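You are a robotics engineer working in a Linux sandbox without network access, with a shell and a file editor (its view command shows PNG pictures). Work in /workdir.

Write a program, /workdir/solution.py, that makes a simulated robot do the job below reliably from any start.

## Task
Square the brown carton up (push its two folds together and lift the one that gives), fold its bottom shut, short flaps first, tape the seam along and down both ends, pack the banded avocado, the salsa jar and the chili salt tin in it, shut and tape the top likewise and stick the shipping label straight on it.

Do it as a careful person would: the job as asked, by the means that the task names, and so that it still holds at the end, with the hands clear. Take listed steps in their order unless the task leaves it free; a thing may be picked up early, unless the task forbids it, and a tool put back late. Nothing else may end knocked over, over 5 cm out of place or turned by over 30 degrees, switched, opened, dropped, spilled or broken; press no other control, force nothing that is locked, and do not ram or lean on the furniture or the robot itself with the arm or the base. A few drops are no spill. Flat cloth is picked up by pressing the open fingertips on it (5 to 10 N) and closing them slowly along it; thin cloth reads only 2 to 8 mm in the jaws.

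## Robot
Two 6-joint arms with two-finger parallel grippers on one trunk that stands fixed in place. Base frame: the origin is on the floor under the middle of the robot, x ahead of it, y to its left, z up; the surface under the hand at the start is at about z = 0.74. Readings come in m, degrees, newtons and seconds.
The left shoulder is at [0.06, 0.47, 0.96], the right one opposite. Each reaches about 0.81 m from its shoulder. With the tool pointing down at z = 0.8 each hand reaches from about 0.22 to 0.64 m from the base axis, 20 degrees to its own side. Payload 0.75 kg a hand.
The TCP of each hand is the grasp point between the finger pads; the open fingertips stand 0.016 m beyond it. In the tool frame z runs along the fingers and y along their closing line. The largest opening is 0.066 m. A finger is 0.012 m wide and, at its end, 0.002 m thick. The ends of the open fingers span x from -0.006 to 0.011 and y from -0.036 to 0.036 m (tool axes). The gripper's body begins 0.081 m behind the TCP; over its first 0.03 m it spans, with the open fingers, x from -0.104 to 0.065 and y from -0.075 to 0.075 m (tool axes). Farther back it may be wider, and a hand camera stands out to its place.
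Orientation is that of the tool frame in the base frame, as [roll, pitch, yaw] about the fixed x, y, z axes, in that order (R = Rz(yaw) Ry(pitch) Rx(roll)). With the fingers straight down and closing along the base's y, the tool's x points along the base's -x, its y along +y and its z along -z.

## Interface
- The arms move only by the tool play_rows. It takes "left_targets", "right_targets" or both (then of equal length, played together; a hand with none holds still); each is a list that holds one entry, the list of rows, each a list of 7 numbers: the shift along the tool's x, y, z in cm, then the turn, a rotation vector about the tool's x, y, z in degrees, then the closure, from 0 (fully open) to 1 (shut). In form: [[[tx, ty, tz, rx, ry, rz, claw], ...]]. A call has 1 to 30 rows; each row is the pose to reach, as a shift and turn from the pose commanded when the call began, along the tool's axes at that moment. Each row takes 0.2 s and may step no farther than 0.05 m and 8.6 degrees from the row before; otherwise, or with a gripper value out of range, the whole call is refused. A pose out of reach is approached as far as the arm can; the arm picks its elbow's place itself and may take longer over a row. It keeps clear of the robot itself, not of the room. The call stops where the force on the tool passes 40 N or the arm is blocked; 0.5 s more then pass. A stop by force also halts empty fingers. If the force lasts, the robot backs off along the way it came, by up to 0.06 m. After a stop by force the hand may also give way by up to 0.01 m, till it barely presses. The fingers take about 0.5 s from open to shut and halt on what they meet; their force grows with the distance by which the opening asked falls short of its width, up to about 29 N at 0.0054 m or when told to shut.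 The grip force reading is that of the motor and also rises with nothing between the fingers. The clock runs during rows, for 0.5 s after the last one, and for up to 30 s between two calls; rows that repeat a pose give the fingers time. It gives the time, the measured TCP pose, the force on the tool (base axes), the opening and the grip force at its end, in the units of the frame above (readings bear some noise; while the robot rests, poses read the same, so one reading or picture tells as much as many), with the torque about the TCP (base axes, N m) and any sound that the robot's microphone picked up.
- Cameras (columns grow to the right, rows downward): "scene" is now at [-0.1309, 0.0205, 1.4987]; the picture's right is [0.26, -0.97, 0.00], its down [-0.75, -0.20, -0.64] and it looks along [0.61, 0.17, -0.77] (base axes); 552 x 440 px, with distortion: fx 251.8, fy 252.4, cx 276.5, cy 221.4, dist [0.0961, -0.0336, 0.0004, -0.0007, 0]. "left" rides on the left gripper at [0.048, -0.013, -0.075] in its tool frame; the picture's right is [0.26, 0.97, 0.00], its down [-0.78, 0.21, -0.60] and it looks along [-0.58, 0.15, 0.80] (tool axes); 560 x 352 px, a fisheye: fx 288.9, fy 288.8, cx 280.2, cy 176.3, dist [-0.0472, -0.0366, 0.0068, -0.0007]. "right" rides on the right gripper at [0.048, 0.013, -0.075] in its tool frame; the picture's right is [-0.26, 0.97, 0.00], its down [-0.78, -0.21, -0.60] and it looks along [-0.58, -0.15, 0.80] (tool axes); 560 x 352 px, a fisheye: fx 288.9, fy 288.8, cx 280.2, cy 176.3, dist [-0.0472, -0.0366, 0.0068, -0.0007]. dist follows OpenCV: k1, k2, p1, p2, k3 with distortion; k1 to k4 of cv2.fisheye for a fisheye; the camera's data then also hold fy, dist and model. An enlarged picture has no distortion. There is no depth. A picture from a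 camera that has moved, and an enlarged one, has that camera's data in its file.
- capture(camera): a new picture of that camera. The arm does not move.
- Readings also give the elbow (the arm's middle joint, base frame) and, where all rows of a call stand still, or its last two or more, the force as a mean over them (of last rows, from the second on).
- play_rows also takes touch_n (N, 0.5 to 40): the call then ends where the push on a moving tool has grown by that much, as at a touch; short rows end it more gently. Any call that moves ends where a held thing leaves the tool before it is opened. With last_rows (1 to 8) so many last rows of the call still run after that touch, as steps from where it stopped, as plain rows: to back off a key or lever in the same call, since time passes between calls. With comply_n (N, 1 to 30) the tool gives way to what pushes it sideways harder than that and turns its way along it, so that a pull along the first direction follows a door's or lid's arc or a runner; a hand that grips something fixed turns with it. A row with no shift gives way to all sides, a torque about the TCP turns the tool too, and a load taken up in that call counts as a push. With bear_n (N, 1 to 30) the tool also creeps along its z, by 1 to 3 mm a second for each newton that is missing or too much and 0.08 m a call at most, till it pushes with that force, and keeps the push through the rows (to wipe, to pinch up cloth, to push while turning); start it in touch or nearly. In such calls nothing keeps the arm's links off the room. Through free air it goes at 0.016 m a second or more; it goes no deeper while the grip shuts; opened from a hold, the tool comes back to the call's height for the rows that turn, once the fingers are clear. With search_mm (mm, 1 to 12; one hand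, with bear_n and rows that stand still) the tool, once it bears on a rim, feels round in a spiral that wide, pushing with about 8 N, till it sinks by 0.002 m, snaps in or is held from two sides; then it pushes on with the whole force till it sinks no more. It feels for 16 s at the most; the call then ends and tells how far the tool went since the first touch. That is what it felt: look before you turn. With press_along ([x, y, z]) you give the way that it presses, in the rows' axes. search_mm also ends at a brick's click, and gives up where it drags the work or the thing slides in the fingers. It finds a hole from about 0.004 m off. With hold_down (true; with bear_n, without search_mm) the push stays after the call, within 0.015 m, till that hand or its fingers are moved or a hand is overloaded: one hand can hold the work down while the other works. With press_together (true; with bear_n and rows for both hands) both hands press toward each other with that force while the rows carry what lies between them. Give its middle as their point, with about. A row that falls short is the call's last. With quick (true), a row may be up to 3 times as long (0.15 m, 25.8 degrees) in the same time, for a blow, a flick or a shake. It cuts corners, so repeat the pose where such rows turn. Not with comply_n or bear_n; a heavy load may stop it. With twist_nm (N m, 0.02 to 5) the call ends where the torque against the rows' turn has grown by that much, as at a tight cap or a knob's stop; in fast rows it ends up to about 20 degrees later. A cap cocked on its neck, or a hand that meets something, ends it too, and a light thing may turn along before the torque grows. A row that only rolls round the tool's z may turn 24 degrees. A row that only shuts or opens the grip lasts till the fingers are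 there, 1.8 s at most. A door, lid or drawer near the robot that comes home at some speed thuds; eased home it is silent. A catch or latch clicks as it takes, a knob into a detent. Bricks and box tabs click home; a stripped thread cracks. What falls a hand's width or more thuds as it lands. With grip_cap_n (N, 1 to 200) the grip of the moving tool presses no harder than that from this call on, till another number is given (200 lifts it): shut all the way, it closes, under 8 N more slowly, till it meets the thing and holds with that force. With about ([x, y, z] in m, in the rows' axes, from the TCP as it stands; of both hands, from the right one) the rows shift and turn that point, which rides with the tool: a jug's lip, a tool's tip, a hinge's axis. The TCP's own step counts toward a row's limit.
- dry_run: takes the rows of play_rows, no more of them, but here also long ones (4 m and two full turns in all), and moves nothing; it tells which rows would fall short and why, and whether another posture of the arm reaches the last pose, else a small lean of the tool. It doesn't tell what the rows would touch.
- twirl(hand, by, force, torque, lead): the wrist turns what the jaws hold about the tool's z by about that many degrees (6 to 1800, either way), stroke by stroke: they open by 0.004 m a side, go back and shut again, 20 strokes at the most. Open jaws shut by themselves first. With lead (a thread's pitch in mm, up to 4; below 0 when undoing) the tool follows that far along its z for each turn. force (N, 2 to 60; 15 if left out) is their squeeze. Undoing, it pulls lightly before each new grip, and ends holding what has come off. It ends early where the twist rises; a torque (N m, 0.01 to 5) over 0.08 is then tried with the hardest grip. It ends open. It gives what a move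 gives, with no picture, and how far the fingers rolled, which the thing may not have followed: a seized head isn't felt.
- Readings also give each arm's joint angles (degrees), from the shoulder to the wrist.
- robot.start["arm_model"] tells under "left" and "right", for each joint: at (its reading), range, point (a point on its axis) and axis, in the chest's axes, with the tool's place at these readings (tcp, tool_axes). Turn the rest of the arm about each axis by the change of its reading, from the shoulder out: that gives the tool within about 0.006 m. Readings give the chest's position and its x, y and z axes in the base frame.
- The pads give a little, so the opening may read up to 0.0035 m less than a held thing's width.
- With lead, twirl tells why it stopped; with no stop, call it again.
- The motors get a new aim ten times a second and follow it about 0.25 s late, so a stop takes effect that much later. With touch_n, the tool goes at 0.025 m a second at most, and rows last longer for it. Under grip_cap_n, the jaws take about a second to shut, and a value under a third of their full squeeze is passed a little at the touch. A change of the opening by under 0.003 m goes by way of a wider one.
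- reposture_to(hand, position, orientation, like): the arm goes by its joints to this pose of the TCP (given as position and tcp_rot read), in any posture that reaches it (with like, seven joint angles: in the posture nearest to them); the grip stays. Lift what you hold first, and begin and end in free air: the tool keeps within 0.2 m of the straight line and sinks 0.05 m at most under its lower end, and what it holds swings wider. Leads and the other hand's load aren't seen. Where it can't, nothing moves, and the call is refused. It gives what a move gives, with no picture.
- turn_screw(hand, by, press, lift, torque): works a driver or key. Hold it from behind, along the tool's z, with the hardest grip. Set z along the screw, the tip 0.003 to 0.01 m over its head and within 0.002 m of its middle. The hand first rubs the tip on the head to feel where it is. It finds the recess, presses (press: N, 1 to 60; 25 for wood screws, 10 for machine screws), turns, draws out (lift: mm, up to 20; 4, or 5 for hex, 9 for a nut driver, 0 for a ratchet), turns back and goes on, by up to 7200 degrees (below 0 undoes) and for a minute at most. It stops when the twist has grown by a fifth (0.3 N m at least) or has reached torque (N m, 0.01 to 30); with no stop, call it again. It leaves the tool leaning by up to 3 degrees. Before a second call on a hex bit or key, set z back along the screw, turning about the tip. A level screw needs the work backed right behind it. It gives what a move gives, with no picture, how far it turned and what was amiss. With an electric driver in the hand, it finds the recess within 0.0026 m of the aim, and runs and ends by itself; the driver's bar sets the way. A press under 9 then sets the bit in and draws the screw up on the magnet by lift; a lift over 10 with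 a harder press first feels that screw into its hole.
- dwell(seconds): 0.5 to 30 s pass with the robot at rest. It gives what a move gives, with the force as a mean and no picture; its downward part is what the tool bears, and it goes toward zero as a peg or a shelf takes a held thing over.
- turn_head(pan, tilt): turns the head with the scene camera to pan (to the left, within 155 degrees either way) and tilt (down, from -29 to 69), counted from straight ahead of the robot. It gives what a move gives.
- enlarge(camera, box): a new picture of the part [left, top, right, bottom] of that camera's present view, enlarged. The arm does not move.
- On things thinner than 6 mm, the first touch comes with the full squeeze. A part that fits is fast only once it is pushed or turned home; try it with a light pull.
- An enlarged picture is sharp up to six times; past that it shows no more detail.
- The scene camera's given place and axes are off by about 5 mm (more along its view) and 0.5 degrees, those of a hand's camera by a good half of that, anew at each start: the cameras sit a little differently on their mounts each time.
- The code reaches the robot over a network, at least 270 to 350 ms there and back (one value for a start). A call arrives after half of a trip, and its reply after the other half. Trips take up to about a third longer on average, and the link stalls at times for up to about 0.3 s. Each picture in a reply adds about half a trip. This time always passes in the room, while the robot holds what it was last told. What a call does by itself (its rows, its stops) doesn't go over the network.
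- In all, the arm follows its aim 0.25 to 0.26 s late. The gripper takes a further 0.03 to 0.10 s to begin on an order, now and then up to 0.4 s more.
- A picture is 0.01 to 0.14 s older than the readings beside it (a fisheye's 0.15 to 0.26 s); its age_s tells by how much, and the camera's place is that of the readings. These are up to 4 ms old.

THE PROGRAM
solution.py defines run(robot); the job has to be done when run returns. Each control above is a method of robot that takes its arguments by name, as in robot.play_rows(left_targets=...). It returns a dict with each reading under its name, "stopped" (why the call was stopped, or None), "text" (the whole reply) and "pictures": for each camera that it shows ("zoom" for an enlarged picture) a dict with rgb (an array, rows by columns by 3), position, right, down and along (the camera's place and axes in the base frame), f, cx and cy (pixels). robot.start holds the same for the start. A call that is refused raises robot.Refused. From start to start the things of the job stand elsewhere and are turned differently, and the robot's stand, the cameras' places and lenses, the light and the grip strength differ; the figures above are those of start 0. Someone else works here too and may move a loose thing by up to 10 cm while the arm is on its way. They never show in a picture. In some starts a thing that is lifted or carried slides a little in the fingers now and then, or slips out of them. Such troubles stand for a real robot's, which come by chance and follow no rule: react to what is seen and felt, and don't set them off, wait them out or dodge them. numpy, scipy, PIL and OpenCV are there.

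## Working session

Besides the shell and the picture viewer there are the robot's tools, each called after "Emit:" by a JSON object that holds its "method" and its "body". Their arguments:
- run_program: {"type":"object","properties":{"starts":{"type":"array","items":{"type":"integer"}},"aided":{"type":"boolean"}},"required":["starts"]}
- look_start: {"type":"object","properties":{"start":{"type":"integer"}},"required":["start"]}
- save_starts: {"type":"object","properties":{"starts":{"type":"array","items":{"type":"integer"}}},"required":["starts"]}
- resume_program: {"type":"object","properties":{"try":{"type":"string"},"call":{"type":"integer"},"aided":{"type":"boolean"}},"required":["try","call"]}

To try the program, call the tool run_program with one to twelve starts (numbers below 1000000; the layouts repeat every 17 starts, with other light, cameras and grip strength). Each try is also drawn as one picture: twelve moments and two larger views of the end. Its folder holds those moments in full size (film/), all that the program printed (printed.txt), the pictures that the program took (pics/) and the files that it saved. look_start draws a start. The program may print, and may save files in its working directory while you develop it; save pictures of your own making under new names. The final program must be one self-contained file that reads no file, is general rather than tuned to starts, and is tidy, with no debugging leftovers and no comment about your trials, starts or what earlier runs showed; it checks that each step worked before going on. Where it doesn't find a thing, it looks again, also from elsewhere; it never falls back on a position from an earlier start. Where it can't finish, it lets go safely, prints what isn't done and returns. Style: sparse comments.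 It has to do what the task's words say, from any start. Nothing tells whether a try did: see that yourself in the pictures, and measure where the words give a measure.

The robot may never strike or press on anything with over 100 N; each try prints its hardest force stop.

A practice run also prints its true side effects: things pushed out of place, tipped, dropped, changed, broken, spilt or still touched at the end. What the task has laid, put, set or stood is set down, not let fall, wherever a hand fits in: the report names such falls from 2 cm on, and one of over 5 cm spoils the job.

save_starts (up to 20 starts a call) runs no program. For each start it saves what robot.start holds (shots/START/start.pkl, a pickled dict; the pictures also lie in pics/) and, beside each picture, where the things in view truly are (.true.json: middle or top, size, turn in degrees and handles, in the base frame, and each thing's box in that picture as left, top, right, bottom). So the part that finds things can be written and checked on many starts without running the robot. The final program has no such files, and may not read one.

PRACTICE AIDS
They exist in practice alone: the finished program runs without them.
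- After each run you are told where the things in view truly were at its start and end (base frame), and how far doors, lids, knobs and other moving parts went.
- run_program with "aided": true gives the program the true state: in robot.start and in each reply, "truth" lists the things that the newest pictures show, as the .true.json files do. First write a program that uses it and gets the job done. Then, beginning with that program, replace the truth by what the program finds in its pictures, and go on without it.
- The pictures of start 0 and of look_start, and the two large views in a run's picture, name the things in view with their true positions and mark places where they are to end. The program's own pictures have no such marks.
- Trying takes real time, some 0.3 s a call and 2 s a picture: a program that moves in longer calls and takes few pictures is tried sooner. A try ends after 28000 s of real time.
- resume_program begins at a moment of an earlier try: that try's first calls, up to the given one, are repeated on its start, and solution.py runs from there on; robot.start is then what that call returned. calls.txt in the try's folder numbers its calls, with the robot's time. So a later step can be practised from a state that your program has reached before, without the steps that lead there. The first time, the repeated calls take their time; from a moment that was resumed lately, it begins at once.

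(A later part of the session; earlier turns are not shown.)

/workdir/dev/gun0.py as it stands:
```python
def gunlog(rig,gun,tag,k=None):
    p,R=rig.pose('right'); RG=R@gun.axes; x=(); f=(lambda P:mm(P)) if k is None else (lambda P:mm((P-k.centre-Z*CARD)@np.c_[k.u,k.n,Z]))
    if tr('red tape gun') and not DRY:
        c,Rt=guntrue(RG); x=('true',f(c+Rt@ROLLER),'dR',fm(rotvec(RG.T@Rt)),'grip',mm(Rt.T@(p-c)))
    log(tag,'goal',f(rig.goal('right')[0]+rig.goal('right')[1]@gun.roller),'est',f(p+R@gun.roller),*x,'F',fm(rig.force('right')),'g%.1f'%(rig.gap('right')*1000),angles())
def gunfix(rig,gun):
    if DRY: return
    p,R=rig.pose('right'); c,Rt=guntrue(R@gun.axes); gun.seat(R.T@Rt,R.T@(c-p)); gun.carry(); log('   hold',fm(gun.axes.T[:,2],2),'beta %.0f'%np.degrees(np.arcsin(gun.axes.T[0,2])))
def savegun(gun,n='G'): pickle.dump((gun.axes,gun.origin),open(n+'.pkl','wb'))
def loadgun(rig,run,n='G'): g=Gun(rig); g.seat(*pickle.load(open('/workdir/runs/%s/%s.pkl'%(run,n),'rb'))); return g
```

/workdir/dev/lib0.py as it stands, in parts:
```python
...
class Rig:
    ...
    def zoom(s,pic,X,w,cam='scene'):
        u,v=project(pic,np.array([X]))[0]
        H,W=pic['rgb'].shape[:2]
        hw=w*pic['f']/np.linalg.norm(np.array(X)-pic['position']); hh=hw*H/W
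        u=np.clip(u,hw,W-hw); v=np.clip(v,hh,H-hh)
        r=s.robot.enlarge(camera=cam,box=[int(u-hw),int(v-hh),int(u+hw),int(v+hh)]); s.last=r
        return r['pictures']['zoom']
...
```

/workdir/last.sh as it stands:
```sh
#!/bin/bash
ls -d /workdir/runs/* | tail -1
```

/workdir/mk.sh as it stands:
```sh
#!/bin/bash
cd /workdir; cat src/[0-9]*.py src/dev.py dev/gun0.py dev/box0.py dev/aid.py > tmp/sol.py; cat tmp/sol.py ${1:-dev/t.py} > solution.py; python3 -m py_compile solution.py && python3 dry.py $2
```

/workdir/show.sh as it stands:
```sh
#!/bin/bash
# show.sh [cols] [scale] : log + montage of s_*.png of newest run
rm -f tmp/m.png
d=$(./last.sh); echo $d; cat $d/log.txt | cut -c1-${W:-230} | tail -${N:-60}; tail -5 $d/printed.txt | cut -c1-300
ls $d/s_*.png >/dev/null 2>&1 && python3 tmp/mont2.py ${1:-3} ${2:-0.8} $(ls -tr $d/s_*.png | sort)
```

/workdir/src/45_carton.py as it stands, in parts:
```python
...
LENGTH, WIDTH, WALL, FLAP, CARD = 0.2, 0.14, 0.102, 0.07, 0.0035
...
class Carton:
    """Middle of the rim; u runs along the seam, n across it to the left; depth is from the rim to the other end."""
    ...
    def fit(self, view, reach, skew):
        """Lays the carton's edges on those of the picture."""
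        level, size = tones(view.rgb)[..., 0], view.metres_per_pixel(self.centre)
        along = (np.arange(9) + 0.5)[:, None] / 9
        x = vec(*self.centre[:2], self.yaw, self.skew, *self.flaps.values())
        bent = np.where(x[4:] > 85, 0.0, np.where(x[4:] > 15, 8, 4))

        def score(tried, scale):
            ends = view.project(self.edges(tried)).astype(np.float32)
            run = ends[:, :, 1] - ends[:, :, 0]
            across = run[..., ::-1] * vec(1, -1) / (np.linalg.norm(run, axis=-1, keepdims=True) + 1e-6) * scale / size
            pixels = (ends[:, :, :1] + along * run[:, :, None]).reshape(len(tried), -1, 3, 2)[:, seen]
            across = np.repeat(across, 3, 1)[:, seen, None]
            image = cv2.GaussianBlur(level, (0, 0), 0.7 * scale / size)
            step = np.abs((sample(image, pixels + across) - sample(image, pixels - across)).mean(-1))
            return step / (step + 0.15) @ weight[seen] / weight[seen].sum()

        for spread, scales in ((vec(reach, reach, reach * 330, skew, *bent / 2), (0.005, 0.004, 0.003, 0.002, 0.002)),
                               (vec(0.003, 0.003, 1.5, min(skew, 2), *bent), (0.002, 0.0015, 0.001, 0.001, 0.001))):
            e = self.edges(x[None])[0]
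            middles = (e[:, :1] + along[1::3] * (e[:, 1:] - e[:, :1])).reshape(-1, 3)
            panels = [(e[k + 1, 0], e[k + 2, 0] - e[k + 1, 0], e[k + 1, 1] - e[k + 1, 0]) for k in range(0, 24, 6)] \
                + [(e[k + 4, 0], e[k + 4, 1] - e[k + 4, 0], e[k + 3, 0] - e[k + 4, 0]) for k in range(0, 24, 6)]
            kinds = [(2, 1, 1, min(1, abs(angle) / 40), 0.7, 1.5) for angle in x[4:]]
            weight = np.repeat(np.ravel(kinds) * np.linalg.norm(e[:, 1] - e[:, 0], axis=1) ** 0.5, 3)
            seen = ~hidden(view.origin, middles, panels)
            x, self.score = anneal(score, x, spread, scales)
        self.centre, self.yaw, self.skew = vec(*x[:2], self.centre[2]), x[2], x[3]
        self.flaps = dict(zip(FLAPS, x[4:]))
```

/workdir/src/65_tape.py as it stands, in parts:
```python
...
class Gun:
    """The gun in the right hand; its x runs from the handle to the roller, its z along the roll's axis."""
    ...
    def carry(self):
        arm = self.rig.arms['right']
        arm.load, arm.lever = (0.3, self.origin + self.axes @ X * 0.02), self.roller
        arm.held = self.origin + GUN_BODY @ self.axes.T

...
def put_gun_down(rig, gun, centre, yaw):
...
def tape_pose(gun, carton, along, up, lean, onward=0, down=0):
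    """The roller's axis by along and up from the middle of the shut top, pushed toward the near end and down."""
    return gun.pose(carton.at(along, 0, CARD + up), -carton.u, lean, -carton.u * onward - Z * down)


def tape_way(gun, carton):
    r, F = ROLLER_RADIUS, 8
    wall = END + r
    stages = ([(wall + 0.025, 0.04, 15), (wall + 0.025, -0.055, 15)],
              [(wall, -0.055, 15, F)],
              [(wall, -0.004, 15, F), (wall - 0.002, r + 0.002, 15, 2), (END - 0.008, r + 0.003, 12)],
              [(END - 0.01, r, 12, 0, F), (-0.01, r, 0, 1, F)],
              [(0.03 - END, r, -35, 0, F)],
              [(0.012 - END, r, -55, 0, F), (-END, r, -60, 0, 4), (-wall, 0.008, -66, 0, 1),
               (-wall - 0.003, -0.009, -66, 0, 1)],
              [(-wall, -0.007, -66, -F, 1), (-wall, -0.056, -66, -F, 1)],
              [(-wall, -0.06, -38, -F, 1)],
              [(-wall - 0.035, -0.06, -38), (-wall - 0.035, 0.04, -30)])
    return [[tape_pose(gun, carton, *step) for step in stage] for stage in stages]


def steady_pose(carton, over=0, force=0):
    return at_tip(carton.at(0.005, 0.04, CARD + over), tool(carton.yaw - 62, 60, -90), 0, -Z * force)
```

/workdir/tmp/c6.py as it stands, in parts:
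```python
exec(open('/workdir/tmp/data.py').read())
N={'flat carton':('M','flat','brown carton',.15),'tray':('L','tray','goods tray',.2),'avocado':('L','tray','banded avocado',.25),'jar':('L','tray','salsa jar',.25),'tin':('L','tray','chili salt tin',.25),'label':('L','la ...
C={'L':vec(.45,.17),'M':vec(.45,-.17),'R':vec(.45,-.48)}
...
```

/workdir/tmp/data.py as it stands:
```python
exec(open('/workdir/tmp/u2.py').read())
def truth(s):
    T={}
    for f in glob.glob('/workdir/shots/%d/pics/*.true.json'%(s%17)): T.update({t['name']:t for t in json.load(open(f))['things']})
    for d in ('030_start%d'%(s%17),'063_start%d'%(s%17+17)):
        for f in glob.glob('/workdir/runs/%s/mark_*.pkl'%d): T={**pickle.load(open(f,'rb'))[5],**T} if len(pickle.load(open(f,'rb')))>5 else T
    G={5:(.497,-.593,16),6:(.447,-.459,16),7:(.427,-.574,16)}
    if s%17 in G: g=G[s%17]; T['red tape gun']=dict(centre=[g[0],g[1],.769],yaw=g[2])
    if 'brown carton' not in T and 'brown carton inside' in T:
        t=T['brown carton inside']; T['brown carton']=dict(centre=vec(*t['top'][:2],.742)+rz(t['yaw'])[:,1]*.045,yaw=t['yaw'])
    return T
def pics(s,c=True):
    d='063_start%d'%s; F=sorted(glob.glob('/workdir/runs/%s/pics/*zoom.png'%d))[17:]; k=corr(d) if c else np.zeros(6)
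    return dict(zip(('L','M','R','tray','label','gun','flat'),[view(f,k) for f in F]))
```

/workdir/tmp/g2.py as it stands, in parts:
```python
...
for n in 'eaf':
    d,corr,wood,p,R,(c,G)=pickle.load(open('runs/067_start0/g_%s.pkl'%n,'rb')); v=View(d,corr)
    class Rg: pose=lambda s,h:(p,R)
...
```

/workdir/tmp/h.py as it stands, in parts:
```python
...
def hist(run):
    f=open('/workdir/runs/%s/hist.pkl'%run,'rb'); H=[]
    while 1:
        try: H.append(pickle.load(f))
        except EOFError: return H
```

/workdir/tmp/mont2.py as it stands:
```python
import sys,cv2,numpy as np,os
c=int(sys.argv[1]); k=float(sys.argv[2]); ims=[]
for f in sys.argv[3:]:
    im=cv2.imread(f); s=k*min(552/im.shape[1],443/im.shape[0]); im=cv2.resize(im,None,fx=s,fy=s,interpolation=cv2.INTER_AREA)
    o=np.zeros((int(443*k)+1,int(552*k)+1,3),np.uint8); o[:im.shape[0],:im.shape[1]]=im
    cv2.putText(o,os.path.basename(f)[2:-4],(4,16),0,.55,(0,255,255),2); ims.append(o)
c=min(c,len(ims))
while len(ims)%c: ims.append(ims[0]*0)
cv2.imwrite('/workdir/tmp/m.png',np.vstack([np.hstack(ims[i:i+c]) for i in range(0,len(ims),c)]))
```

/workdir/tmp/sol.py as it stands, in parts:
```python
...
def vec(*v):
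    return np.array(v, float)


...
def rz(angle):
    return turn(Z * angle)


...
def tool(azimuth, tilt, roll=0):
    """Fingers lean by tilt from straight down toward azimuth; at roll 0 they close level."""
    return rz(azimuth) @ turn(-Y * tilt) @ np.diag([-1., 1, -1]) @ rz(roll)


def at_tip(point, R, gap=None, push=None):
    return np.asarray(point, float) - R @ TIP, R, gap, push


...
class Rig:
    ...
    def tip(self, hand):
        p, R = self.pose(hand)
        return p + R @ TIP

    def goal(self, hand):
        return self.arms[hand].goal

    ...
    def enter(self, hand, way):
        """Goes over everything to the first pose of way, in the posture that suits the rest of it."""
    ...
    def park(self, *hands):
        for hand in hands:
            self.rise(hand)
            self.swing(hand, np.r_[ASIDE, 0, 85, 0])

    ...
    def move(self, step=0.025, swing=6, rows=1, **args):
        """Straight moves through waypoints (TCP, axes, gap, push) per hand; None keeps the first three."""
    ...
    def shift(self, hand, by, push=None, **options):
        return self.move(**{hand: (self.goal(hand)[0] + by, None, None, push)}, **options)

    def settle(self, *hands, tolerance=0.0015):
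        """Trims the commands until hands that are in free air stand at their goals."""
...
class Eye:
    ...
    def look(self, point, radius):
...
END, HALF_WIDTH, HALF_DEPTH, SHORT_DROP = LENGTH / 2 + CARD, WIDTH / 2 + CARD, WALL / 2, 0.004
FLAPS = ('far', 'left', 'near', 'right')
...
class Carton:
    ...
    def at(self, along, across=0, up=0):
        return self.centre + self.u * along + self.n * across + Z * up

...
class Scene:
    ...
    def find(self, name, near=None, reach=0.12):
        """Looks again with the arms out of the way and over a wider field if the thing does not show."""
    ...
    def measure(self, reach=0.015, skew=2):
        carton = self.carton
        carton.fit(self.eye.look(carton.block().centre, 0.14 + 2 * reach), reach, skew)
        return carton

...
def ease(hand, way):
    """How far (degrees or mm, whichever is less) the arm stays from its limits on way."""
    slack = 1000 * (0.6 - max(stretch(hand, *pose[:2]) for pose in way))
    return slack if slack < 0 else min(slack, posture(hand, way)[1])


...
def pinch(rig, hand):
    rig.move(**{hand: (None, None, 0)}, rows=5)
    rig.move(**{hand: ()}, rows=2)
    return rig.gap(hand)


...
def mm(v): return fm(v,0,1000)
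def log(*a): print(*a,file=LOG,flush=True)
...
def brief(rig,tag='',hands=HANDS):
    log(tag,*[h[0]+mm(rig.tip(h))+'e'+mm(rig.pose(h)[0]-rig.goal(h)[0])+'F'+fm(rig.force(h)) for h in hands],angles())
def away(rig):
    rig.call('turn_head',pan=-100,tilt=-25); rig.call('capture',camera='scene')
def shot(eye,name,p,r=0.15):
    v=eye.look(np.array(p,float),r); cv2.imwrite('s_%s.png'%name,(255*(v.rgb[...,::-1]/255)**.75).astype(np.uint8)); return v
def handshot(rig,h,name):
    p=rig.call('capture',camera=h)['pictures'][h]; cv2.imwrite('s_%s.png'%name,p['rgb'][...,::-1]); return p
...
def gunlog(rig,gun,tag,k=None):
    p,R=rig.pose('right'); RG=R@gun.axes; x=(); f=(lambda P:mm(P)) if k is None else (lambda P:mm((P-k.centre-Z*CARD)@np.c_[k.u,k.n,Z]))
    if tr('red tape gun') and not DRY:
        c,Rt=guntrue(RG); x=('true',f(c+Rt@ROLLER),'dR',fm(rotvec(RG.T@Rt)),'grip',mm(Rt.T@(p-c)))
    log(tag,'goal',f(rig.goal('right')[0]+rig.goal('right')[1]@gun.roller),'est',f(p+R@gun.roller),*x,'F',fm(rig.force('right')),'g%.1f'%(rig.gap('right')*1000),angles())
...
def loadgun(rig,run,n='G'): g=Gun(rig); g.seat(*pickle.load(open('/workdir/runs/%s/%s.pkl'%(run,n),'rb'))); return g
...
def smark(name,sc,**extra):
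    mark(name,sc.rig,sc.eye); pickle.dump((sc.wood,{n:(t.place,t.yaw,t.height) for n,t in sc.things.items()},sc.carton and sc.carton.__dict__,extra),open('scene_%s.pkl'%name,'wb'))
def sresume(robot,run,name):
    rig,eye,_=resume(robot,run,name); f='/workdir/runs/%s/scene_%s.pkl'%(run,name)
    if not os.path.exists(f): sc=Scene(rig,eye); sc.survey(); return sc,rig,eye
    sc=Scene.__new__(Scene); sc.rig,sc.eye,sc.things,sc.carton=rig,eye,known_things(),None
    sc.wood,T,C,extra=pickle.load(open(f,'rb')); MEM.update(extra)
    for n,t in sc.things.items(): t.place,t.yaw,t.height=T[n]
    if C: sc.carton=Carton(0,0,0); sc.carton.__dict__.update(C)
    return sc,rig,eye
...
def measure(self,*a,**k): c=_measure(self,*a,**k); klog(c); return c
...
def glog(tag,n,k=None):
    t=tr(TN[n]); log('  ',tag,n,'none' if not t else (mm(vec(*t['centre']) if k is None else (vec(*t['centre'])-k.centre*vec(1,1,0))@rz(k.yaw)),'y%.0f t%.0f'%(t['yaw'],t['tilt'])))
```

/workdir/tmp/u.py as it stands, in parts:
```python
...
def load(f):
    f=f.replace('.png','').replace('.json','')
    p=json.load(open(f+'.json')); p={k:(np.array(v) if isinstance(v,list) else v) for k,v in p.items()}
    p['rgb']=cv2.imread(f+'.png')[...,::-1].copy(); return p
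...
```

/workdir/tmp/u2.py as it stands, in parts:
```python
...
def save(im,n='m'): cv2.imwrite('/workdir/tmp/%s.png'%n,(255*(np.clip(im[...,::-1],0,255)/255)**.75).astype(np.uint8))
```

```bash
cd /workdir
python3 - <<'E'
s=open('src/65_tape.py').read()
a=s.index("    stages = (["); b=s.index("    return [[tape_pose(gun, carton, *step)")
s=s[:a]+'''    stages = ([(wall + 0.025, 0.04, 15), (wall + 0.025, -0.05, 15)],
              [(wall + 0.008, -0.048, 15), (wall, -0.034, 15, 7)],
              [(wall, 0.006, 15, 7), (END - 0.018, r + 0.008, 14)],
              [(END - 0.022, r, 12, 0, F), (-0.01, r, 0, 1, F)],
              [(0.03 - END, r, -35, 0, F)],
              [(0.012 - END, r, -55, 0, F), (-END, r, -60, 0, 4), (-wall, 0.008, -66, 0, 1),
               (-wall - 0.003, -0.012, -66, 0, 1)],
              [(-wall, -0.012, -66, -F, 1), (-wall, -0.05, -66, -F, 1)],
              [(-wall, -0.054, -38, -F, 1)],
              [(-wall - 0.035, -0.054, -38), (-wall - 0.035, 0.04, -30)])
'''+s[b:]
open('src/65_tape.py','w').write(s)
E
cat > dev/t.py <<'E'
def run(robot):
    sc,rig,eye=sresume(robot,'067_start0','over'); k=sc.carton; gun=loadgun(rig,'068_start0'); gun.carry(); W=tape_way(gun,k)
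    for i,S in enumerate(W):
        if i==4: rig.move(left=[(rig.goal('left')[0]+Z*.03,),(rig.goal('left')[0]+Z*.04+k.n*.2,)])
        for w in (S if i not in(0,8) else [S]):
            rig.move(right=w,step=.02 if i in(0,8) else .008,swing=4); eye.look(k.centre+Z*.05,.3); gunlog(rig,gun,'%d'%i,k)
        if i==4:
            p,R,*_=steady_pose(k,.025); rig.move(left=[(p-R[:,2]*vec(1,1,0)*.12+Z*.02,R,0),(p,R)]); rig.move(left=steady_pose(k,0,20),step=.006); brief(rig,'steady',['left']); smark('steady',sc)
        if i==5: shot(eye,'5',k.at(-.1),.13)
    rig.shift('left',Z*.05); rig.park('left'); g=sc.things['tape gun']
    put_gun_down(rig,gun,g.place,g.yaw); rig.park('right'); k.flaps=dict.fromkeys(FLAPS,90); sc.measure(); shot(eye,'near',k.at(-.02,0,-.02),.13); smark('taped',sc)
    rig.enter('right',[(k.at(.19,0,.03),tool(k.yaw+180,10))]); handshot(rig,'right','far'); away(rig)
E
./mk.sh dev/t.py
```

```text
calls 644
```

Emit:
{"method": "resume_program", "body": {"try": "067_start0", "call": 587, "aided": true}}

```text
start 0: the program ran to its end; ended at 1232 s after 57 calls; force stops 0; side effects: none; picture: runs/069_start0/film.png
truly, at the start (base frame, m): brown carton middle [0.363, -0.065, 0.742], turned -89.0 degrees; banded avocado middle [0.316, 0.183, 0.772], turned -86.0 degrees; brown carton inside top [0.318, -0.066, 0.813], turned -89.0 degrees; salsa jar middle [0.383, 0.24, 0.778], turned -86.0 degrees; chili salt tin middle [0.388, 0.15, 0.761], turned -86.0 degrees; shipping label middle [0.534, 0.18, 0.815], turned -113.0 degrees; brown carton left wall middle [0.362, -0.035, 0.748], turned to 2.0 degrees (shut 90.0, open 0.0); brown carton left bottom flap middle [0.279, -0.037, 0.748], turned to 0.0 degrees (shut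 90.0, open 0.0); brown carton front bottom flap middle [0.276, -0.067, 0.742], turned to 0.0 degrees (shut 90.0, open 0.0); brown carton left top flap middle [0.444, -0.033, 0.748], turned to 0.0 degrees (shut 90.0, open 0.0); brown carton front top flap middle [0.449, -0.063, 0.742], turned to 0.0 degrees (shut 90.0, open 0.0); brown carton back wall middle [0.366, -0.205, 0.751], turned to 178.0 degrees (shut 90.0, open 0.0); brown carton back bottom flap middle [0.279, -0.207, 0.751], turned to 0.0 degrees (shut 90.0, open 0.0); brown carton back top flap middle [0.452, -0.203, 0.751], turned to 0.0 degrees (shut 90.0, open 0.0); goods tray middle [0.352, 0.193, 0.746], turned -86.0 degrees; label feeder middle [0.558, 0.17, 0.777], turned -113.0 degrees
truly, at the end (base frame, m): brown carton middle [0.43, -0.111, 0.792], turned -31.0 degrees; shipping label middle [0.534, 0.18, 0.815], turned -113.0 degrees; brown carton right wall middle [0.48, -0.226, 0.792], turned to 89.6 degrees (shut 90.0, open 0.0); brown carton right top flap middle [0.449, -0.207, 0.839], turned to 90.0 degrees (shut 90.0, open 0.0); red tape gun middle [0.469, -0.437, 0.769], turned -10.0 degrees; brown carton back top flap middle [0.374, -0.204, 0.843], turned to 90.1 degrees (shut 90.0, open 0.0); brown carton front top flap middle [0.411, -0.142, 0.843], turned to 90.3 degrees (shut 90.0, open 0.0); brown carton back wall middle [0.356, -0.235, 0.792], turned to 90.4 degrees (shut 90.0, open 0.0); brown carton left top flap middle [0.336, -0.139, 0.839], turned to 90.0 degrees (shut 90.0, open 0.0); brown carton left bottom flap middle [0.336, -0.139, 0.745], turned to 89.7 degrees (shut 90.0, open 0.0); brown carton left wall middle [0.305, -0.121, 0.792], turned to 89.6 degrees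 (shut 90.0, open 0.0); carton leaflet middle [0.775, -0.037, 0.873], turned -96.0 degrees; goods tray middle [0.351, 0.193, 0.746], turned -86.0 degrees
truly, parts that move: brown carton left wall turns from 90 (shut) to 0 (open) degrees: 2 at the start, 2 to 89.6 on the way, 89.6 at the end; brown carton left bottom flap turns from 90 (shut) to 0 (open) degrees: 0 at the start, 0 to 89.7 on the way, 89.7 at the end; brown carton front bottom flap turns from 90 (shut) to 0 (open) degrees: 0 at the start, 0 to 0 on the way, 0 at the end; brown carton left top flap turns from 90 (shut) to 0 (open) degrees: 0 at the start, 0 to 90 on the way, 90 at the end; brown carton front top flap turns from 90 (shut) to 0 (open) degrees: 0 at the start, 0 to 90.3 on the way, 90.3 at the end; brown carton back wall turns from 90 (shut) to 0 (open) degrees: 178 at the start, 90.4 to 178 on the way, 90.4 at the end; brown carton back bottom flap turns from 90 (shut) to 0 (open) degrees: 0 at the start, 0 to 0 on the way, 0 at the end; brown carton back top flap turns from 90 (shut) to 0 (open) degrees: 0 at the start, 0 to 90.3 on the way, 90.1 at the end
```

```bash
cd /workdir; W=122 ./show.sh 3 1
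```

```text
/workdir/runs/069_start0
0 goal (141,0,-50) est (140,-0,-48) true (136,1,-51) dR (0,1,-0) grip (-56,-16,-6) F (2,1,0) g21.8 C(429,-111,792) y-31 t9
1 goal (124,-0,-48) est (121,-1,-53) true (120,5,-57) dR (4,2,1) grip (-56,-16,-6) F (18,1,-5) g21.8 C(429,-111,792) y-31 
   #592 heard: rip
1 goal (116,-0,-34) est (104,-0,-40) true (109,-3,-47) dR (-3,0,3) grip (-56,-14,-6) F (16,0,-6) g22.0 C(429,-111,792) y-3
2 goal (116,-0,6) est (102,2,2) true (109,-6,-5) dR (-7,-1,3) grip (-55,-14,-6) F (7,-2,-10) g22.0 C(429,-111,792) y-31 t9
2 goal (86,-0,20) est (85,-0,16) true (86,3,10) dR (3,1,2) grip (-56,-15,-6) F (13,2,-3) g21.8 C(429,-111,792) y-31 t90 lt
   #598 heard: snap, rip
3 goal (82,-0,12) est (84,-2,13) true (78,-2,10) dR (0,1,-1) grip (-57,-16,-6) F (13,2,7) g21.8 C(429,-111,792) y-31 t90 l
   #600 heard: rip, rip, rip
3 goal (-10,0,12) est (-10,-2,13) true (-16,-4,10) dR (-1,0,-1) grip (-55,-15,-6) F (9,3,6) g21.8 C(429,-111,792) y-31 t90
   #603 heard: rip, rip
4 goal (-74,0,12) est (-73,-3,8) true (-65,-8,10) dR (-1,-1,4) grip (-52,-14,-6) F (-1,-8,-2) g22.0 C(429,-111,792) y-31 t
steady l(425,-139,847)e(1,3,1)F(-10,14,27) C(429,-111,792) y-31 t90 ft=90 rt=90 lt=90 kt=90 w=90 lb=90
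MARK steady call 606 t 1161.0
   #607 heard: rip
5 goal (-92,0,12) est (-95,-4,4) true (-91,-10,10) dR (-1,-1,3) grip (-50,-13,-6) F (1,-9,-1) g22.0 C(429,-111,792) y-31 t
5 goal (-104,0,12) est (-106,-2,7) true (-106,-6,9) dR (-2,-0,2) grip (-50,-13,-6) F (1,-9,-2) g21.8 C(429,-111,792) y-31 
5 goal (-116,-0,8) est (-118,-0,7) true (-120,-4,6) dR (-2,-0,0) grip (-50,-14,-6) F (2,-9,-3) g21.8 C(429,-111,792) y-31 
5 goal (-119,-0,-12) est (-120,0,-14) true (-121,-4,-15) dR (-2,-0,1) grip (-51,-14,-6) F (-0,1,-0) g21.8 C(429,-111,792) 
   #616 heard: rip
6 goal (-116,-0,-12) est (-110,-2,-14) true (-122,-4,-29) dR (-3,1,-5) grip (-50,-15,-6) F (-6,12,-9) g22.9 C(429,-111,792
   #618 heard: rip, snap, rip
6 goal (-116,-0,-50) est (-109,-2,-51) true (-123,-6,-68) dR (-3,0,-6) grip (-50,-15,-7) F (-6,5,-0) g22.9 C(429,-111,792)
   #620 heard: snap
7 goal (-116,0,-54) est (-107,3,-50) true (-126,-4,-60) dR (-1,-1,-5) grip (-52,-15,-6) F (-5,13,-4) g22.9 C(430,-111,792)
8 goal (-151,-0,40) est (-151,1,40) true (-167,-2,33) dR (-4,1,-4) grip (-53,-14,-6) F (1,2,-9) g22.7 C(430,-111,792) y-31
  carton (387,-195,843) y-31.1 s-0.9 (90,90,90,90) 0.33  |  kt=90 w=90 rt=90 lt=90 ft=90
MARK taped call 638 t 1218.4
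```

View /workdir/tmp/m.png

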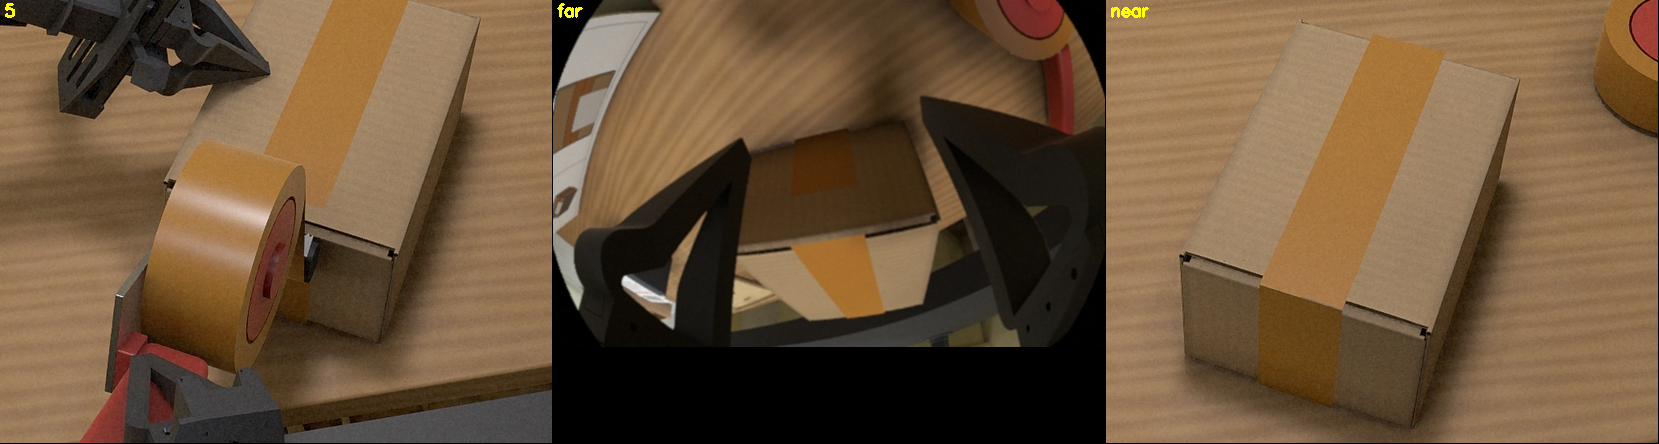

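```bash
cd /workdir; cut -c1-120 runs/059_start0/log.txt | tail -9; grep -l "leaf" runs/00*/solution.py | head; ls runs/002_start0/pics runs/003_start0/pics | head -40
```

```text
(-70,-8,1) goal (-115,-0,-46) est (-105,-1,-45) true (-115,-3,-54) dR (-2,-0,-3) grip (-57,-15,-6) F (-4,5,0) g22.0 C(35
(-70,-8,1) goal (-115,-0,-60) est (-105,-0,-59) true (-116,-3,-72) dR (-2,-0,-4) grip (-58,-13,-6) F (-4,2,-1) g22.2 C(3
(-60,-8,1) goal (-116,-0,-60) est (-101,-2,-59) true (-116,-3,-72) dR (-3,0,-5) grip (-57,-15,-6) F (-6,17,-7) g22.4 C(3
(-52,-8,1) goal (-116,0,-60) est (-99,-1,-58) true (-115,-4,-69) dR (-3,-0,-5) grip (-58,-15,-6) F (-4,15,-7) g22.7 C(35
   #247 heard: snap
(-45,-8,1) goal (-116,-0,-62) est (-99,-1,-59) true (-117,-2,-69) dR (-2,-0,-5) grip (-59,-14,-6) F (-4,16,-4) g22.7 C(3
(-38,-8,1) goal (-116,-0,-64) est (-103,1,-56) true (-122,-3,-64) dR (-2,-1,-5) grip (-59,-15,-6) F (-4,16,-2) g22.7 C(3
   carton (403,-152,912) yaw -38.2 skew -0.5 C(358,-208,861) y-38 t90 fb=90 rb=90 w=90 lb=90 kb=90
MARK taped call 266 t 502.1
runs/002_start0/pics:
000_left.json
000_left.png
000_right.json
000_right.png
000_scene.json
000_scene.png
003_scene.json
003_scene.png
004_zoom.json
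004_zoom.png
005_zoom.json
005_zoom.png
006_zoom.json
006_zoom.png
007_zoom.json
007_zoom.png
008_zoom.json
008_zoom.png

runs/003_start0/pics:
000_left.json
000_left.png
000_right.json
000_right.png
000_scene.json
000_scene.png
004_scene.json
004_scene.png
005_zoom.json
005_zoom.png
006_zoom.json
006_zoom.png
007_zoom.json
007_zoom.png
008_zoom.json
008_zoom.png
009_zoom.json
009_zoom.png
012_right.json
```

```bash
cd /workdir; python3 - <<'E'
from PIL import Image
import glob
F=sorted(glob.glob('runs/002_start0/pics/*zoom.png'))
c=Image.new('RGB',(552*3,440*2))
for i,f in enumerate(F[:6]): c.paste(Image.open(f).resize((552,440)),(552*(i%3),440*(i//3)))
c.resize((1242,660)).save('tmp/m.png')
E
```

```text
(no output)
```

View /workdir/tmp/m.png

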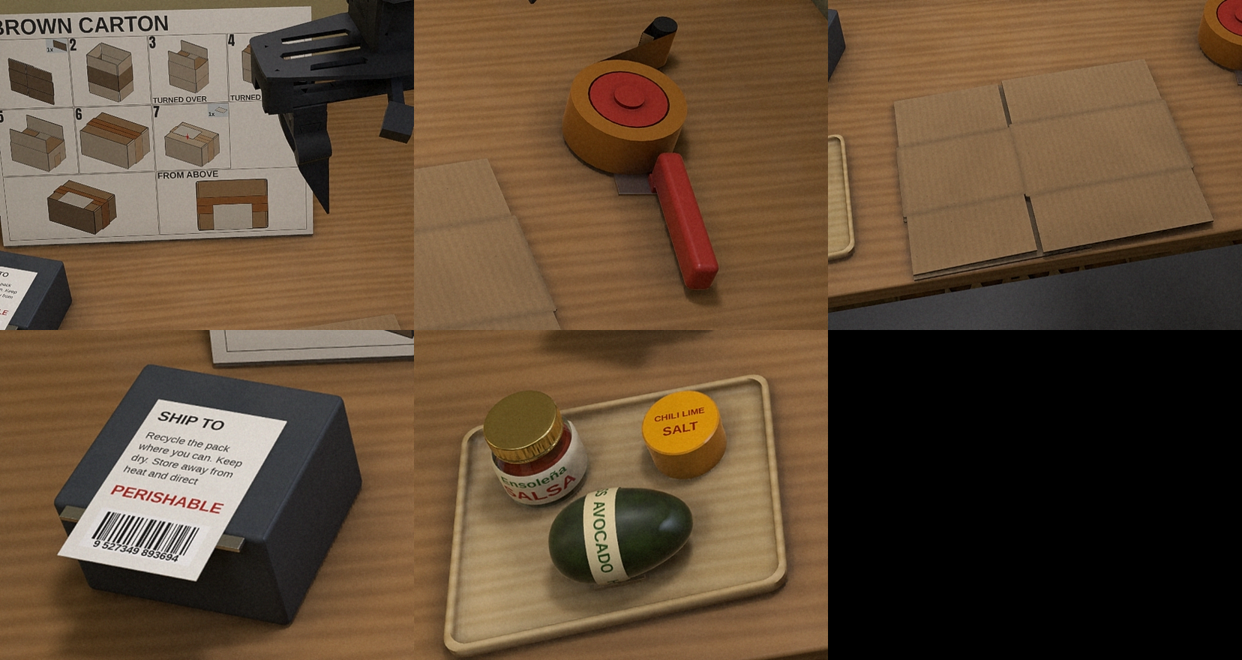

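```bash
cd /workdir
python3 - <<'E'
s=open('src/65_tape.py').read()
s=s.replace('''[(wall + 0.008, -0.048, 15), (wall, -0.034, 15, 7)],
              [(wall, 0.006, 15, 7), (END - 0.018, r + 0.008, 14)],''','''[(wall + 0.008, -0.048, 15), (wall, -0.036, 15, 10.5)],
              [(wall, 0.004, 15, 10.5), (END - 0.02, r + 0.008, 14)],''')
open('src/65_tape.py','w').write(s)
s=open('src/45_carton.py').read()
s=s.replace("kinds = [(2, 1, 1, min(1, abs(angle) / 40), 0.7, 1.5) for angle in x[4:]]","kinds = [(2 * (angle < 89), 1, 1, min(1, abs(angle) / 40), 0.7, 1.5) for angle in x[4:]]")
open('src/45_carton.py','w').write(s)
E
cat > src/80_label.py <<'E'


# ---------------------------------------------------------------- the label

LABEL_LENGTH, LABEL_WIDTH, LABEL_BITE = 0.114, 0.076, 0.014


def label_pose(centre, yaw, tilt, roll, gap=None, back=0):
    """The fingertips over and under the end of a label that lies at centre."""
    return at_tip(centre - rz(yaw)[:, 0] * (LABEL_LENGTH / 2 - LABEL_BITE + back), tool(yaw, tilt, roll), gap)
E
cat > dev/t.py <<'E'
def run(robot):
    sc,rig,eye=sresume(robot,'067_start0','over'); k=sc.carton; gun=loadgun(rig,'068_start0'); gun.carry(); W=tape_way(gun,k)
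    for i,S in enumerate(W):
        if i==4: rig.move(left=[(rig.goal('left')[0]+Z*.03,),(rig.goal('left')[0]+Z*.04+k.n*.2,)])
        for w in (S if i in(1,2,6) else [S]):
            rig.move(right=w,step=.02 if i in(0,8) else .008,swing=4); eye.look(k.centre+Z*.05,.3); gunlog(rig,gun,'%d'%i,k)
        if i==4:
            p,R,*_=steady_pose(k,.025); rig.move(left=[(p-R[:,2]*vec(1,1,0)*.12+Z*.02,R,0),(p,R)]); rig.move(left=steady_pose(k,0,20),step=.006)
    rig.shift('left',Z*.05); rig.park('left'); g=sc.things['tape gun']
    put_gun_down(rig,gun,g.place,g.yaw); rig.ceiling=.86
    rig.enter('right',[(k.at(.19,0,.03),tool(k.yaw+180,10))]); handshot(rig,'right','0far')
    rig.park('right'); k.flaps=dict.fromkeys(FLAPS,90); sc.measure(); shot(eye,'1near',k.at(-.02,0,-.02),.13); smark('taped',sc)
    L=sc.find('label'); log(mm(L.place),L.yaw)
    def way(roll): return [label_pose(L.place+Z*.01,L.yaw,65,roll,.024,.04),label_pose(L.place,L.yaw,65,roll),label_pose(k.at(0,.03,.05),k.yaw,62,roll),label_pose(k.at(0,.03,CARD),k.yaw,62,roll)]
    log([ease('left',way(r)) for r in(90,-90)]); roll=max((90,-90),key=lambda r:ease('left',way(r))); w=way(roll)
    rig.enter('left',w); rig.settle('left'); rig.move(left=w[1],step=.008); rig.settle('left'); shot(eye,'2',L.place,.1); handshot(rig,'left','2h')
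    log('gap',pinch(rig,'left')); shot(eye,'3',L.place,.1); glog('pinch','label'); smark('pinch',sc)
    d=rz(L.yaw)[:,0]
    for i,(b,z) in enumerate(((.02,.005),(.04,.01),(.04,.02),(.0,.05))):
        rig.shift('left',-d*b+Z*z,step=.008); shot(eye,'4%d'%i,rig.tip('left')+d*.04,.1); glog('pull','label'); brief(rig,'',['left']); log([ (n,t) for n,t in TRUTH.items() if 'label' in n and 'feeder' not in n][:1] if i==3 else '')
    handshot(rig,'left','5h'); smark('lifted',sc,roll=roll); away(rig)
E
./mk.sh dev/t.py v | grep -v goal
```

```text
    enter right margin 25 stretch 0.245 q (14,-18,142,-67,21,-100)
    enter right margin 21 stretch 0.572 q (19,48,47,8,91,-130)
   carton (399,-174,843) y-31.1 s-2.4 (90,90,90,90) 0.55  |  lt=90 w=90 ft=90 kt=90 rt=90 fb=90 rb=90
 MARK taped call 633 t 1125.1
 (544,181,815) -22.103643595448375
 [np.float64(16.261653548259773), np.float64(20.722207374818545)]
    enter left margin 21 stretch 0.519 q (39,11,133,29,-32,72)
 gap 0.003
    pinch label ('(534,180,815)', 'y-113 t0')
 MARK pinch call 646 t 1125.1
    pull label ('(534,180,815)', 'y-113 t0')
  l(486,205,820)e(0,-0,0)F(-2,2,20) C(429,-111,792) y-31 t90 lt=90 w=90 ft=90 kt=90 rt=90 fb=90 rb=90
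 
    pull label ('(534,180,815)', 'y-113 t0')
  l(448,220,830)e(0,-0,0)F(-2,2,20) C(429,-111,792) y-31 t90 lt=90 w=90 ft=90 kt=90 rt=90 fb=90 rb=90
 
    pull label ('(534,180,815)', 'y-113 t0')
  l(411,235,850)e(0,-0,0)F(-2,2,20) C(429,-111,792) y-31 t90 lt=90 w=90 ft=90 kt=90 rt=90 fb=90 rb=90
 
    pull label ('(534,180,815)', 'y-113 t0')
  l(411,235,900)e(0,-0,0)F(-2,2,20) C(429,-111,792) y-31 t90 lt=90 w=90 ft=90 kt=90 rt=90 fb=90 rb=90
 [('shipping label', {'name': 'shipping label', 'centre': [0.534, 0.18, 0.815], 'size': [0.076, 0.114, 0.0], 'yaw': -113.0, 'tilt': 0, 'foot_top_z': [0.814, 0.816]})]
 MARK lifted call 655 t 1125.1
 calls 657
```

Emit:
{"method": "resume_program", "body": {"try": "067_start0", "call": 587, "aided": true}}

```text
start 0: the program ran to its end; ended at 1259 s after 72 calls; force stops 0; side effects: gk label is still touched; picture: runs/070_start0/film.png
truly, at the start (base frame, m): brown carton middle [0.363, -0.065, 0.742], turned -89.0 degrees; banded avocado middle [0.316, 0.183, 0.772], turned -86.0 degrees; brown carton inside top [0.318, -0.066, 0.813], turned -89.0 degrees; salsa jar middle [0.383, 0.24, 0.778], turned -86.0 degrees; chili salt tin middle [0.388, 0.15, 0.761], turned -86.0 degrees; shipping label middle [0.534, 0.18, 0.815], turned -113.0 degrees; brown carton left wall middle [0.362, -0.035, 0.748], turned to 2.0 degrees (shut 90.0, open 0.0); brown carton left bottom flap middle [0.279, -0.037, 0.748], turned to 0.0 degrees (shut 90.0, open 0.0); brown carton front bottom flap middle [0.276, -0.067, 0.742], turned to 0.0 degrees (shut 90.0, open 0.0); brown carton left top flap middle [0.444, -0.033, 0.748], turned to 0.0 degrees (shut 90.0, open 0.0); brown carton front top flap middle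 [0.449, -0.063, 0.742], turned to 0.0 degrees (shut 90.0, open 0.0); brown carton back wall middle [0.366, -0.205, 0.751], turned to 178.0 degrees (shut 90.0, open 0.0); brown carton back bottom flap middle [0.279, -0.207, 0.751], turned to 0.0 degrees (shut 90.0, open 0.0); brown carton back top flap middle [0.452, -0.203, 0.751], turned to 0.0 degrees (shut 90.0, open 0.0); goods tray middle [0.352, 0.193, 0.746], turned -86.0 degrees; label feeder middle [0.558, 0.17, 0.777], turned -113.0 degrees
truly, at the end (base frame, m): brown carton middle [0.429, -0.111, 0.792], turned -31.0 degrees; shipping label middle [0.435, 0.222, 0.875], turned -112.0 degrees; goods tray middle [0.351, 0.193, 0.746], turned -86.0 degrees; label feeder middle [0.558, 0.17, 0.777], turned -113.0 degrees; brown carton back top flap middle [0.374, -0.204, 0.843], turned to 90.1 degrees (shut 90.0, open 0.0); red tape gun middle [0.471, -0.437, 0.769], turned -10.0 degrees; brown carton back wall middle [0.356, -0.235, 0.792], turned to 90.4 degrees (shut 90.0, open 0.0); brown carton right top flap middle [0.449, -0.207, 0.839], turned to 90.0 degrees (shut 90.0, open 0.0); brown carton front top flap middle [0.411, -0.142, 0.843], turned to 90.3 degrees (shut 90.0, open 0.0); brown carton left wall middle [0.305, -0.121, 0.792], turned to 89.6 degrees (shut 90.0, open 0.0); brown carton left top flap middle [0.336, -0.139, 0.839], turned to 90.0 degrees (shut 90.0, open 0.0); brown carton right wall middle [0.48, -0.226, 0.792], turned to 89.6 degrees (shut 90.0, open 0.0)
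truly, parts that move: brown carton left wall turns from 90 (shut) to 0 (open) degrees: 2 at the start, 2 to 89.6 on the way, 89.6 at the end; brown carton left bottom flap turns from 90 (shut) to 0 (open) degrees: 0 at the start, 0 to 0 on the way, 0 at the end; brown carton front bottom flap turns from 90 (shut) to 0 (open) degrees: 0 at the start, 0 to 0 on the way, 0 at the end; brown carton left top flap turns from 90 (shut) to 0 (open) degrees: 0 at the start, 0 to 90 on the way, 90 at the end; brown carton front top flap turns from 90 (shut) to 0 (open) degrees: 0 at the start, 0 to 90.3 on the way, 90.3 at the end; brown carton back wall turns from 90 (shut) to 0 (open) degrees: 178 at the start, 90.4 to 178 on the way, 90.4 at the end; brown carton back bottom flap turns from 90 (shut) to 0 (open) degrees: 0 at the start, 0 to 0 on the way, 0 at the end; brown carton back top flap turns from 90 (shut) to 0 (open) degrees: 0 at the start, 0 to 90.3 on the way, 90.1 at the end
```

```bash
cd /workdir; W=122 ./show.sh 5 .75
```

```text
/workdir/runs/070_start0
0 goal (141,0,-50) est (139,-2,-48) true (137,-7,-52) dR (-4,0,0) grip (-56,-15,-6) F (2,1,0) g21.8 C(429,-111,792) y-31 t
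1 goal (124,-0,-48) est (121,-2,-52) true (119,-0,-56) dR (2,1,0) grip (-56,-16,-6) F (18,1,-5) g21.8 C(429,-111,792) y-31
   #592 heard: rip, snap, rip
1 goal (116,-0,-36) est (94,2,-41) true (109,2,-53) dR (-0,1,6) grip (-56,-14,-6) F (17,-0,-7) g23.1 C(429,-111,792) y-31 
   #594 heard: rip
2 goal (116,-0,4) est (94,5,0) true (109,7,-12) dR (0,1,6) grip (-55,-13,-6) F (9,-2,-11) g23.1 C(429,-111,792) y-31 t90 l
2 goal (84,-0,20) est (84,-1,17) true (83,-2,10) dR (1,0,1) grip (-58,-14,-6) F (15,2,-2) g21.8 C(429,-111,792) y-31 t90 l
   #598 heard: rip, rip, rip
3 goal (-10,0,12) est (-10,-1,14) true (-18,-5,11) dR (-3,-0,-2) grip (-56,-15,-6) F (9,3,8) g22.0 C(429,-111,792) y-31 t9
   #601 heard: rip, rip
4 goal (-74,0,12) est (-75,-4,6) true (-64,-7,10) dR (0,-0,5) grip (-53,-13,-6) F (-1,-9,-1) g22.2 C(429,-111,792) y-31 t9
   #605 heard: rip, rip
5 goal (-119,-0,-12) est (-122,-1,-15) true (-122,-2,-16) dR (-2,1,0) grip (-51,-15,-6) F (-1,-0,-0) g21.8 C(429,-111,792)
   #607 heard: rip
6 goal (-116,-0,-12) est (-110,-3,-15) true (-122,-4,-31) dR (-2,1,-5) grip (-51,-15,-6) F (-6,13,-9) g22.9 C(429,-111,792
   #609 heard: rip, snap, rip
6 goal (-116,-0,-50) est (-109,-3,-51) true (-123,-4,-68) dR (-2,1,-6) grip (-51,-15,-6) F (-6,4,0) g22.9 C(429,-111,792) 
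   #611 heard: snap
7 goal (-116,0,-54) est (-107,3,-49) true (-127,-3,-61) dR (-2,-1,-6) grip (-53,-15,-6) F (-5,13,-4) g22.9 C(429,-111,792)
8 goal (-151,-0,40) est (-151,1,40) true (-164,-0,33) dR (-2,1,-3) grip (-54,-14,-6) F (0,2,-9) g22.2 C(429,-111,792) y-31
  carton (402,-175,843) y-31.4 s-2.5 (90,90,90,90) 0.50 err(9,-2) y-0.4 |  kt=90 w=90 rt=90 lt=90 ft=90
MARK taped call 633 t 1216.9
(544,181,815) -22.603643595448375
[np.float64(15.110043766796593), np.float64(20.42932879118417)]
gap 0.0
   pinch label ('(536,179,822)', 'y-112 t0')
MARK pinch call 648 t 1244.3
   pull label ('(512,193,829)', 'y-112 t33')
 l(487,206,822)e(1,1,2)F(5,-3,-5) C(429,-111,792) y-31 t90 kt=90 ft=90 w=90 lt=90 rt=90

   pull label ('(478,207,824)', 'y-112 t4')
 l(450,222,830)e(1,2,-0)F(5,-3,-7) C(429,-111,792) y-31 t90 kt=90 w=90 ft=90 lt=90 rt=90

   pull label ('(433,226,822)', 'y-112 t39')
 l(412,238,850)e(0,2,0)F(5,-4,-7) C(429,-111,792) y-31 t90 kt=90 w=90 rt=90 ft=90 lt=90

   pull label ('(435,223,874)', 'y-112 t39')
 l(413,235,902)e(1,-0,2)F(0,1,-7) C(429,-111,792) y-31 t90 kt=90 w=90 rt=90 ft=90 lt=90
[('shipping label', {'name': 'shipping label', 'centre': [0.435, 0.223, 0.874], 'size': [0.076, 0.114, 0.0], 'yaw': -112.0
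MARK lifted call 657 t 1254.8
```

View /workdir/tmp/m.png

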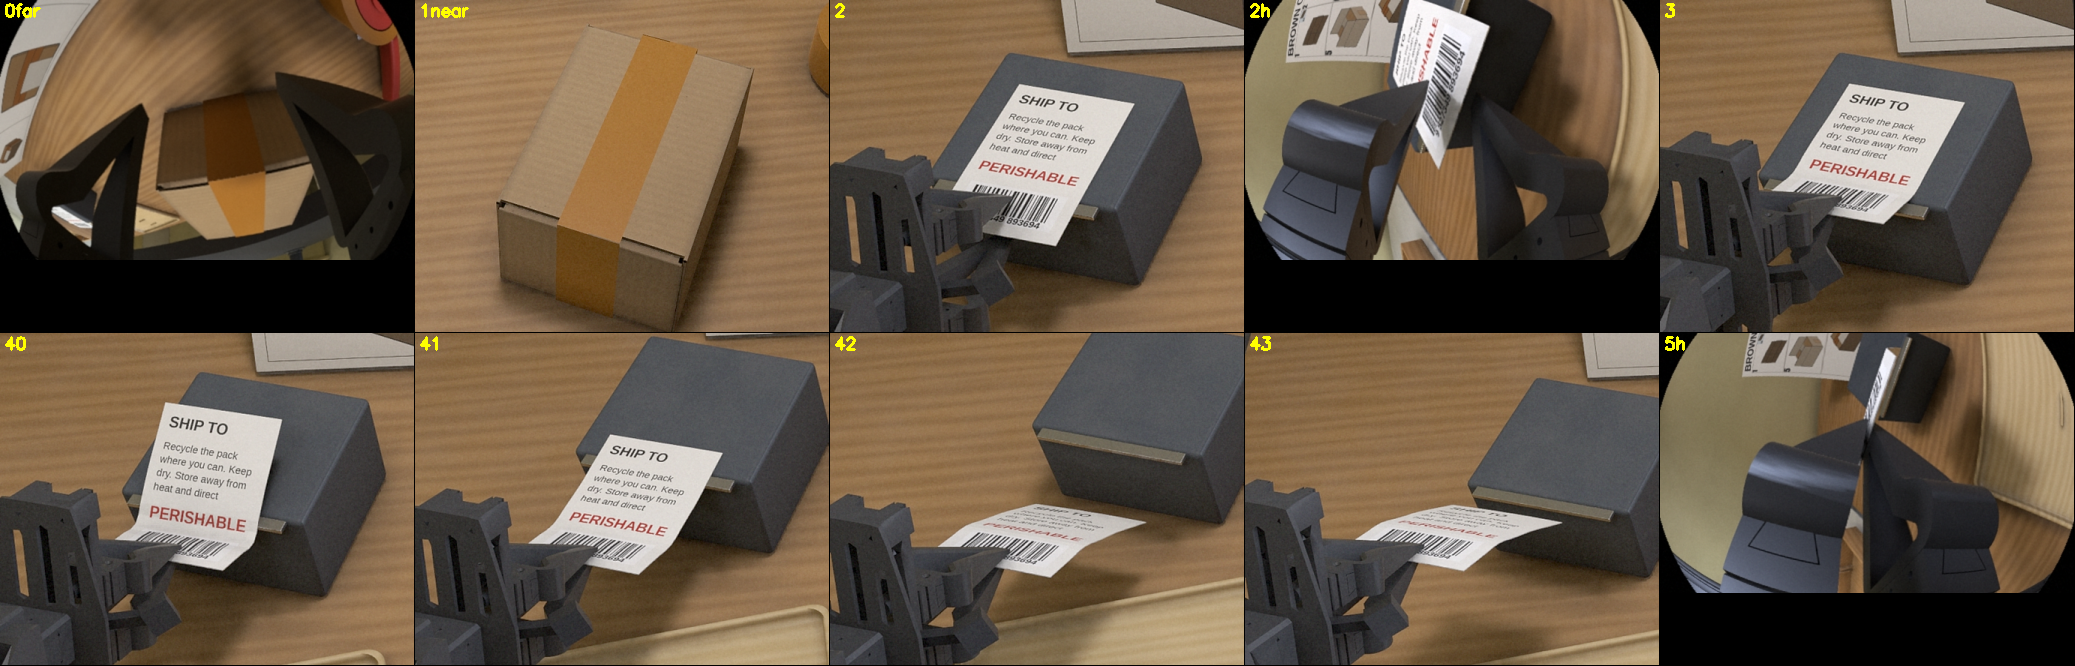

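```bash
cd /workdir
python3 - <<'E'
import pickle
H=[]
f=open('runs/070_start0/hist.pkl','rb')
while 1:
    try: H.append(pickle.load(f))
    except EOFError: break
T=pickle.load(open('runs/070_start0/mark_lifted.pkl','rb'))[5]
for n,t in T.items():
    if 'label' in n: print(t)
E
cat src/80_label.py
```

```text
{'name': 'shipping label', 'centre': [0.435, 0.223, 0.874], 'size': [0.076, 0.114, 0.0], 'yaw': -112.0, 'tilt': 39, 'foot_top_z': [0.841, 0.908]}
{'name': 'label feeder', 'centre': [0.558, 0.17, 0.777], 'size': [0.12, 0.118, 0.075], 'yaw': -113.0, 'tilt': 0, 'foot_top_z': [0.74, 0.815]}


# ---------------------------------------------------------------- the label

LABEL_LENGTH, LABEL_WIDTH, LABEL_BITE = 0.114, 0.076, 0.014


def label_pose(centre, yaw, tilt, roll, gap=None, back=0):
    """The fingertips over and under the end of a label that lies at centre."""
    return at_tip(centre - rz(yaw)[:, 0] * (LABEL_LENGTH / 2 - LABEL_BITE + back), tool(yaw, tilt, roll), gap)
```

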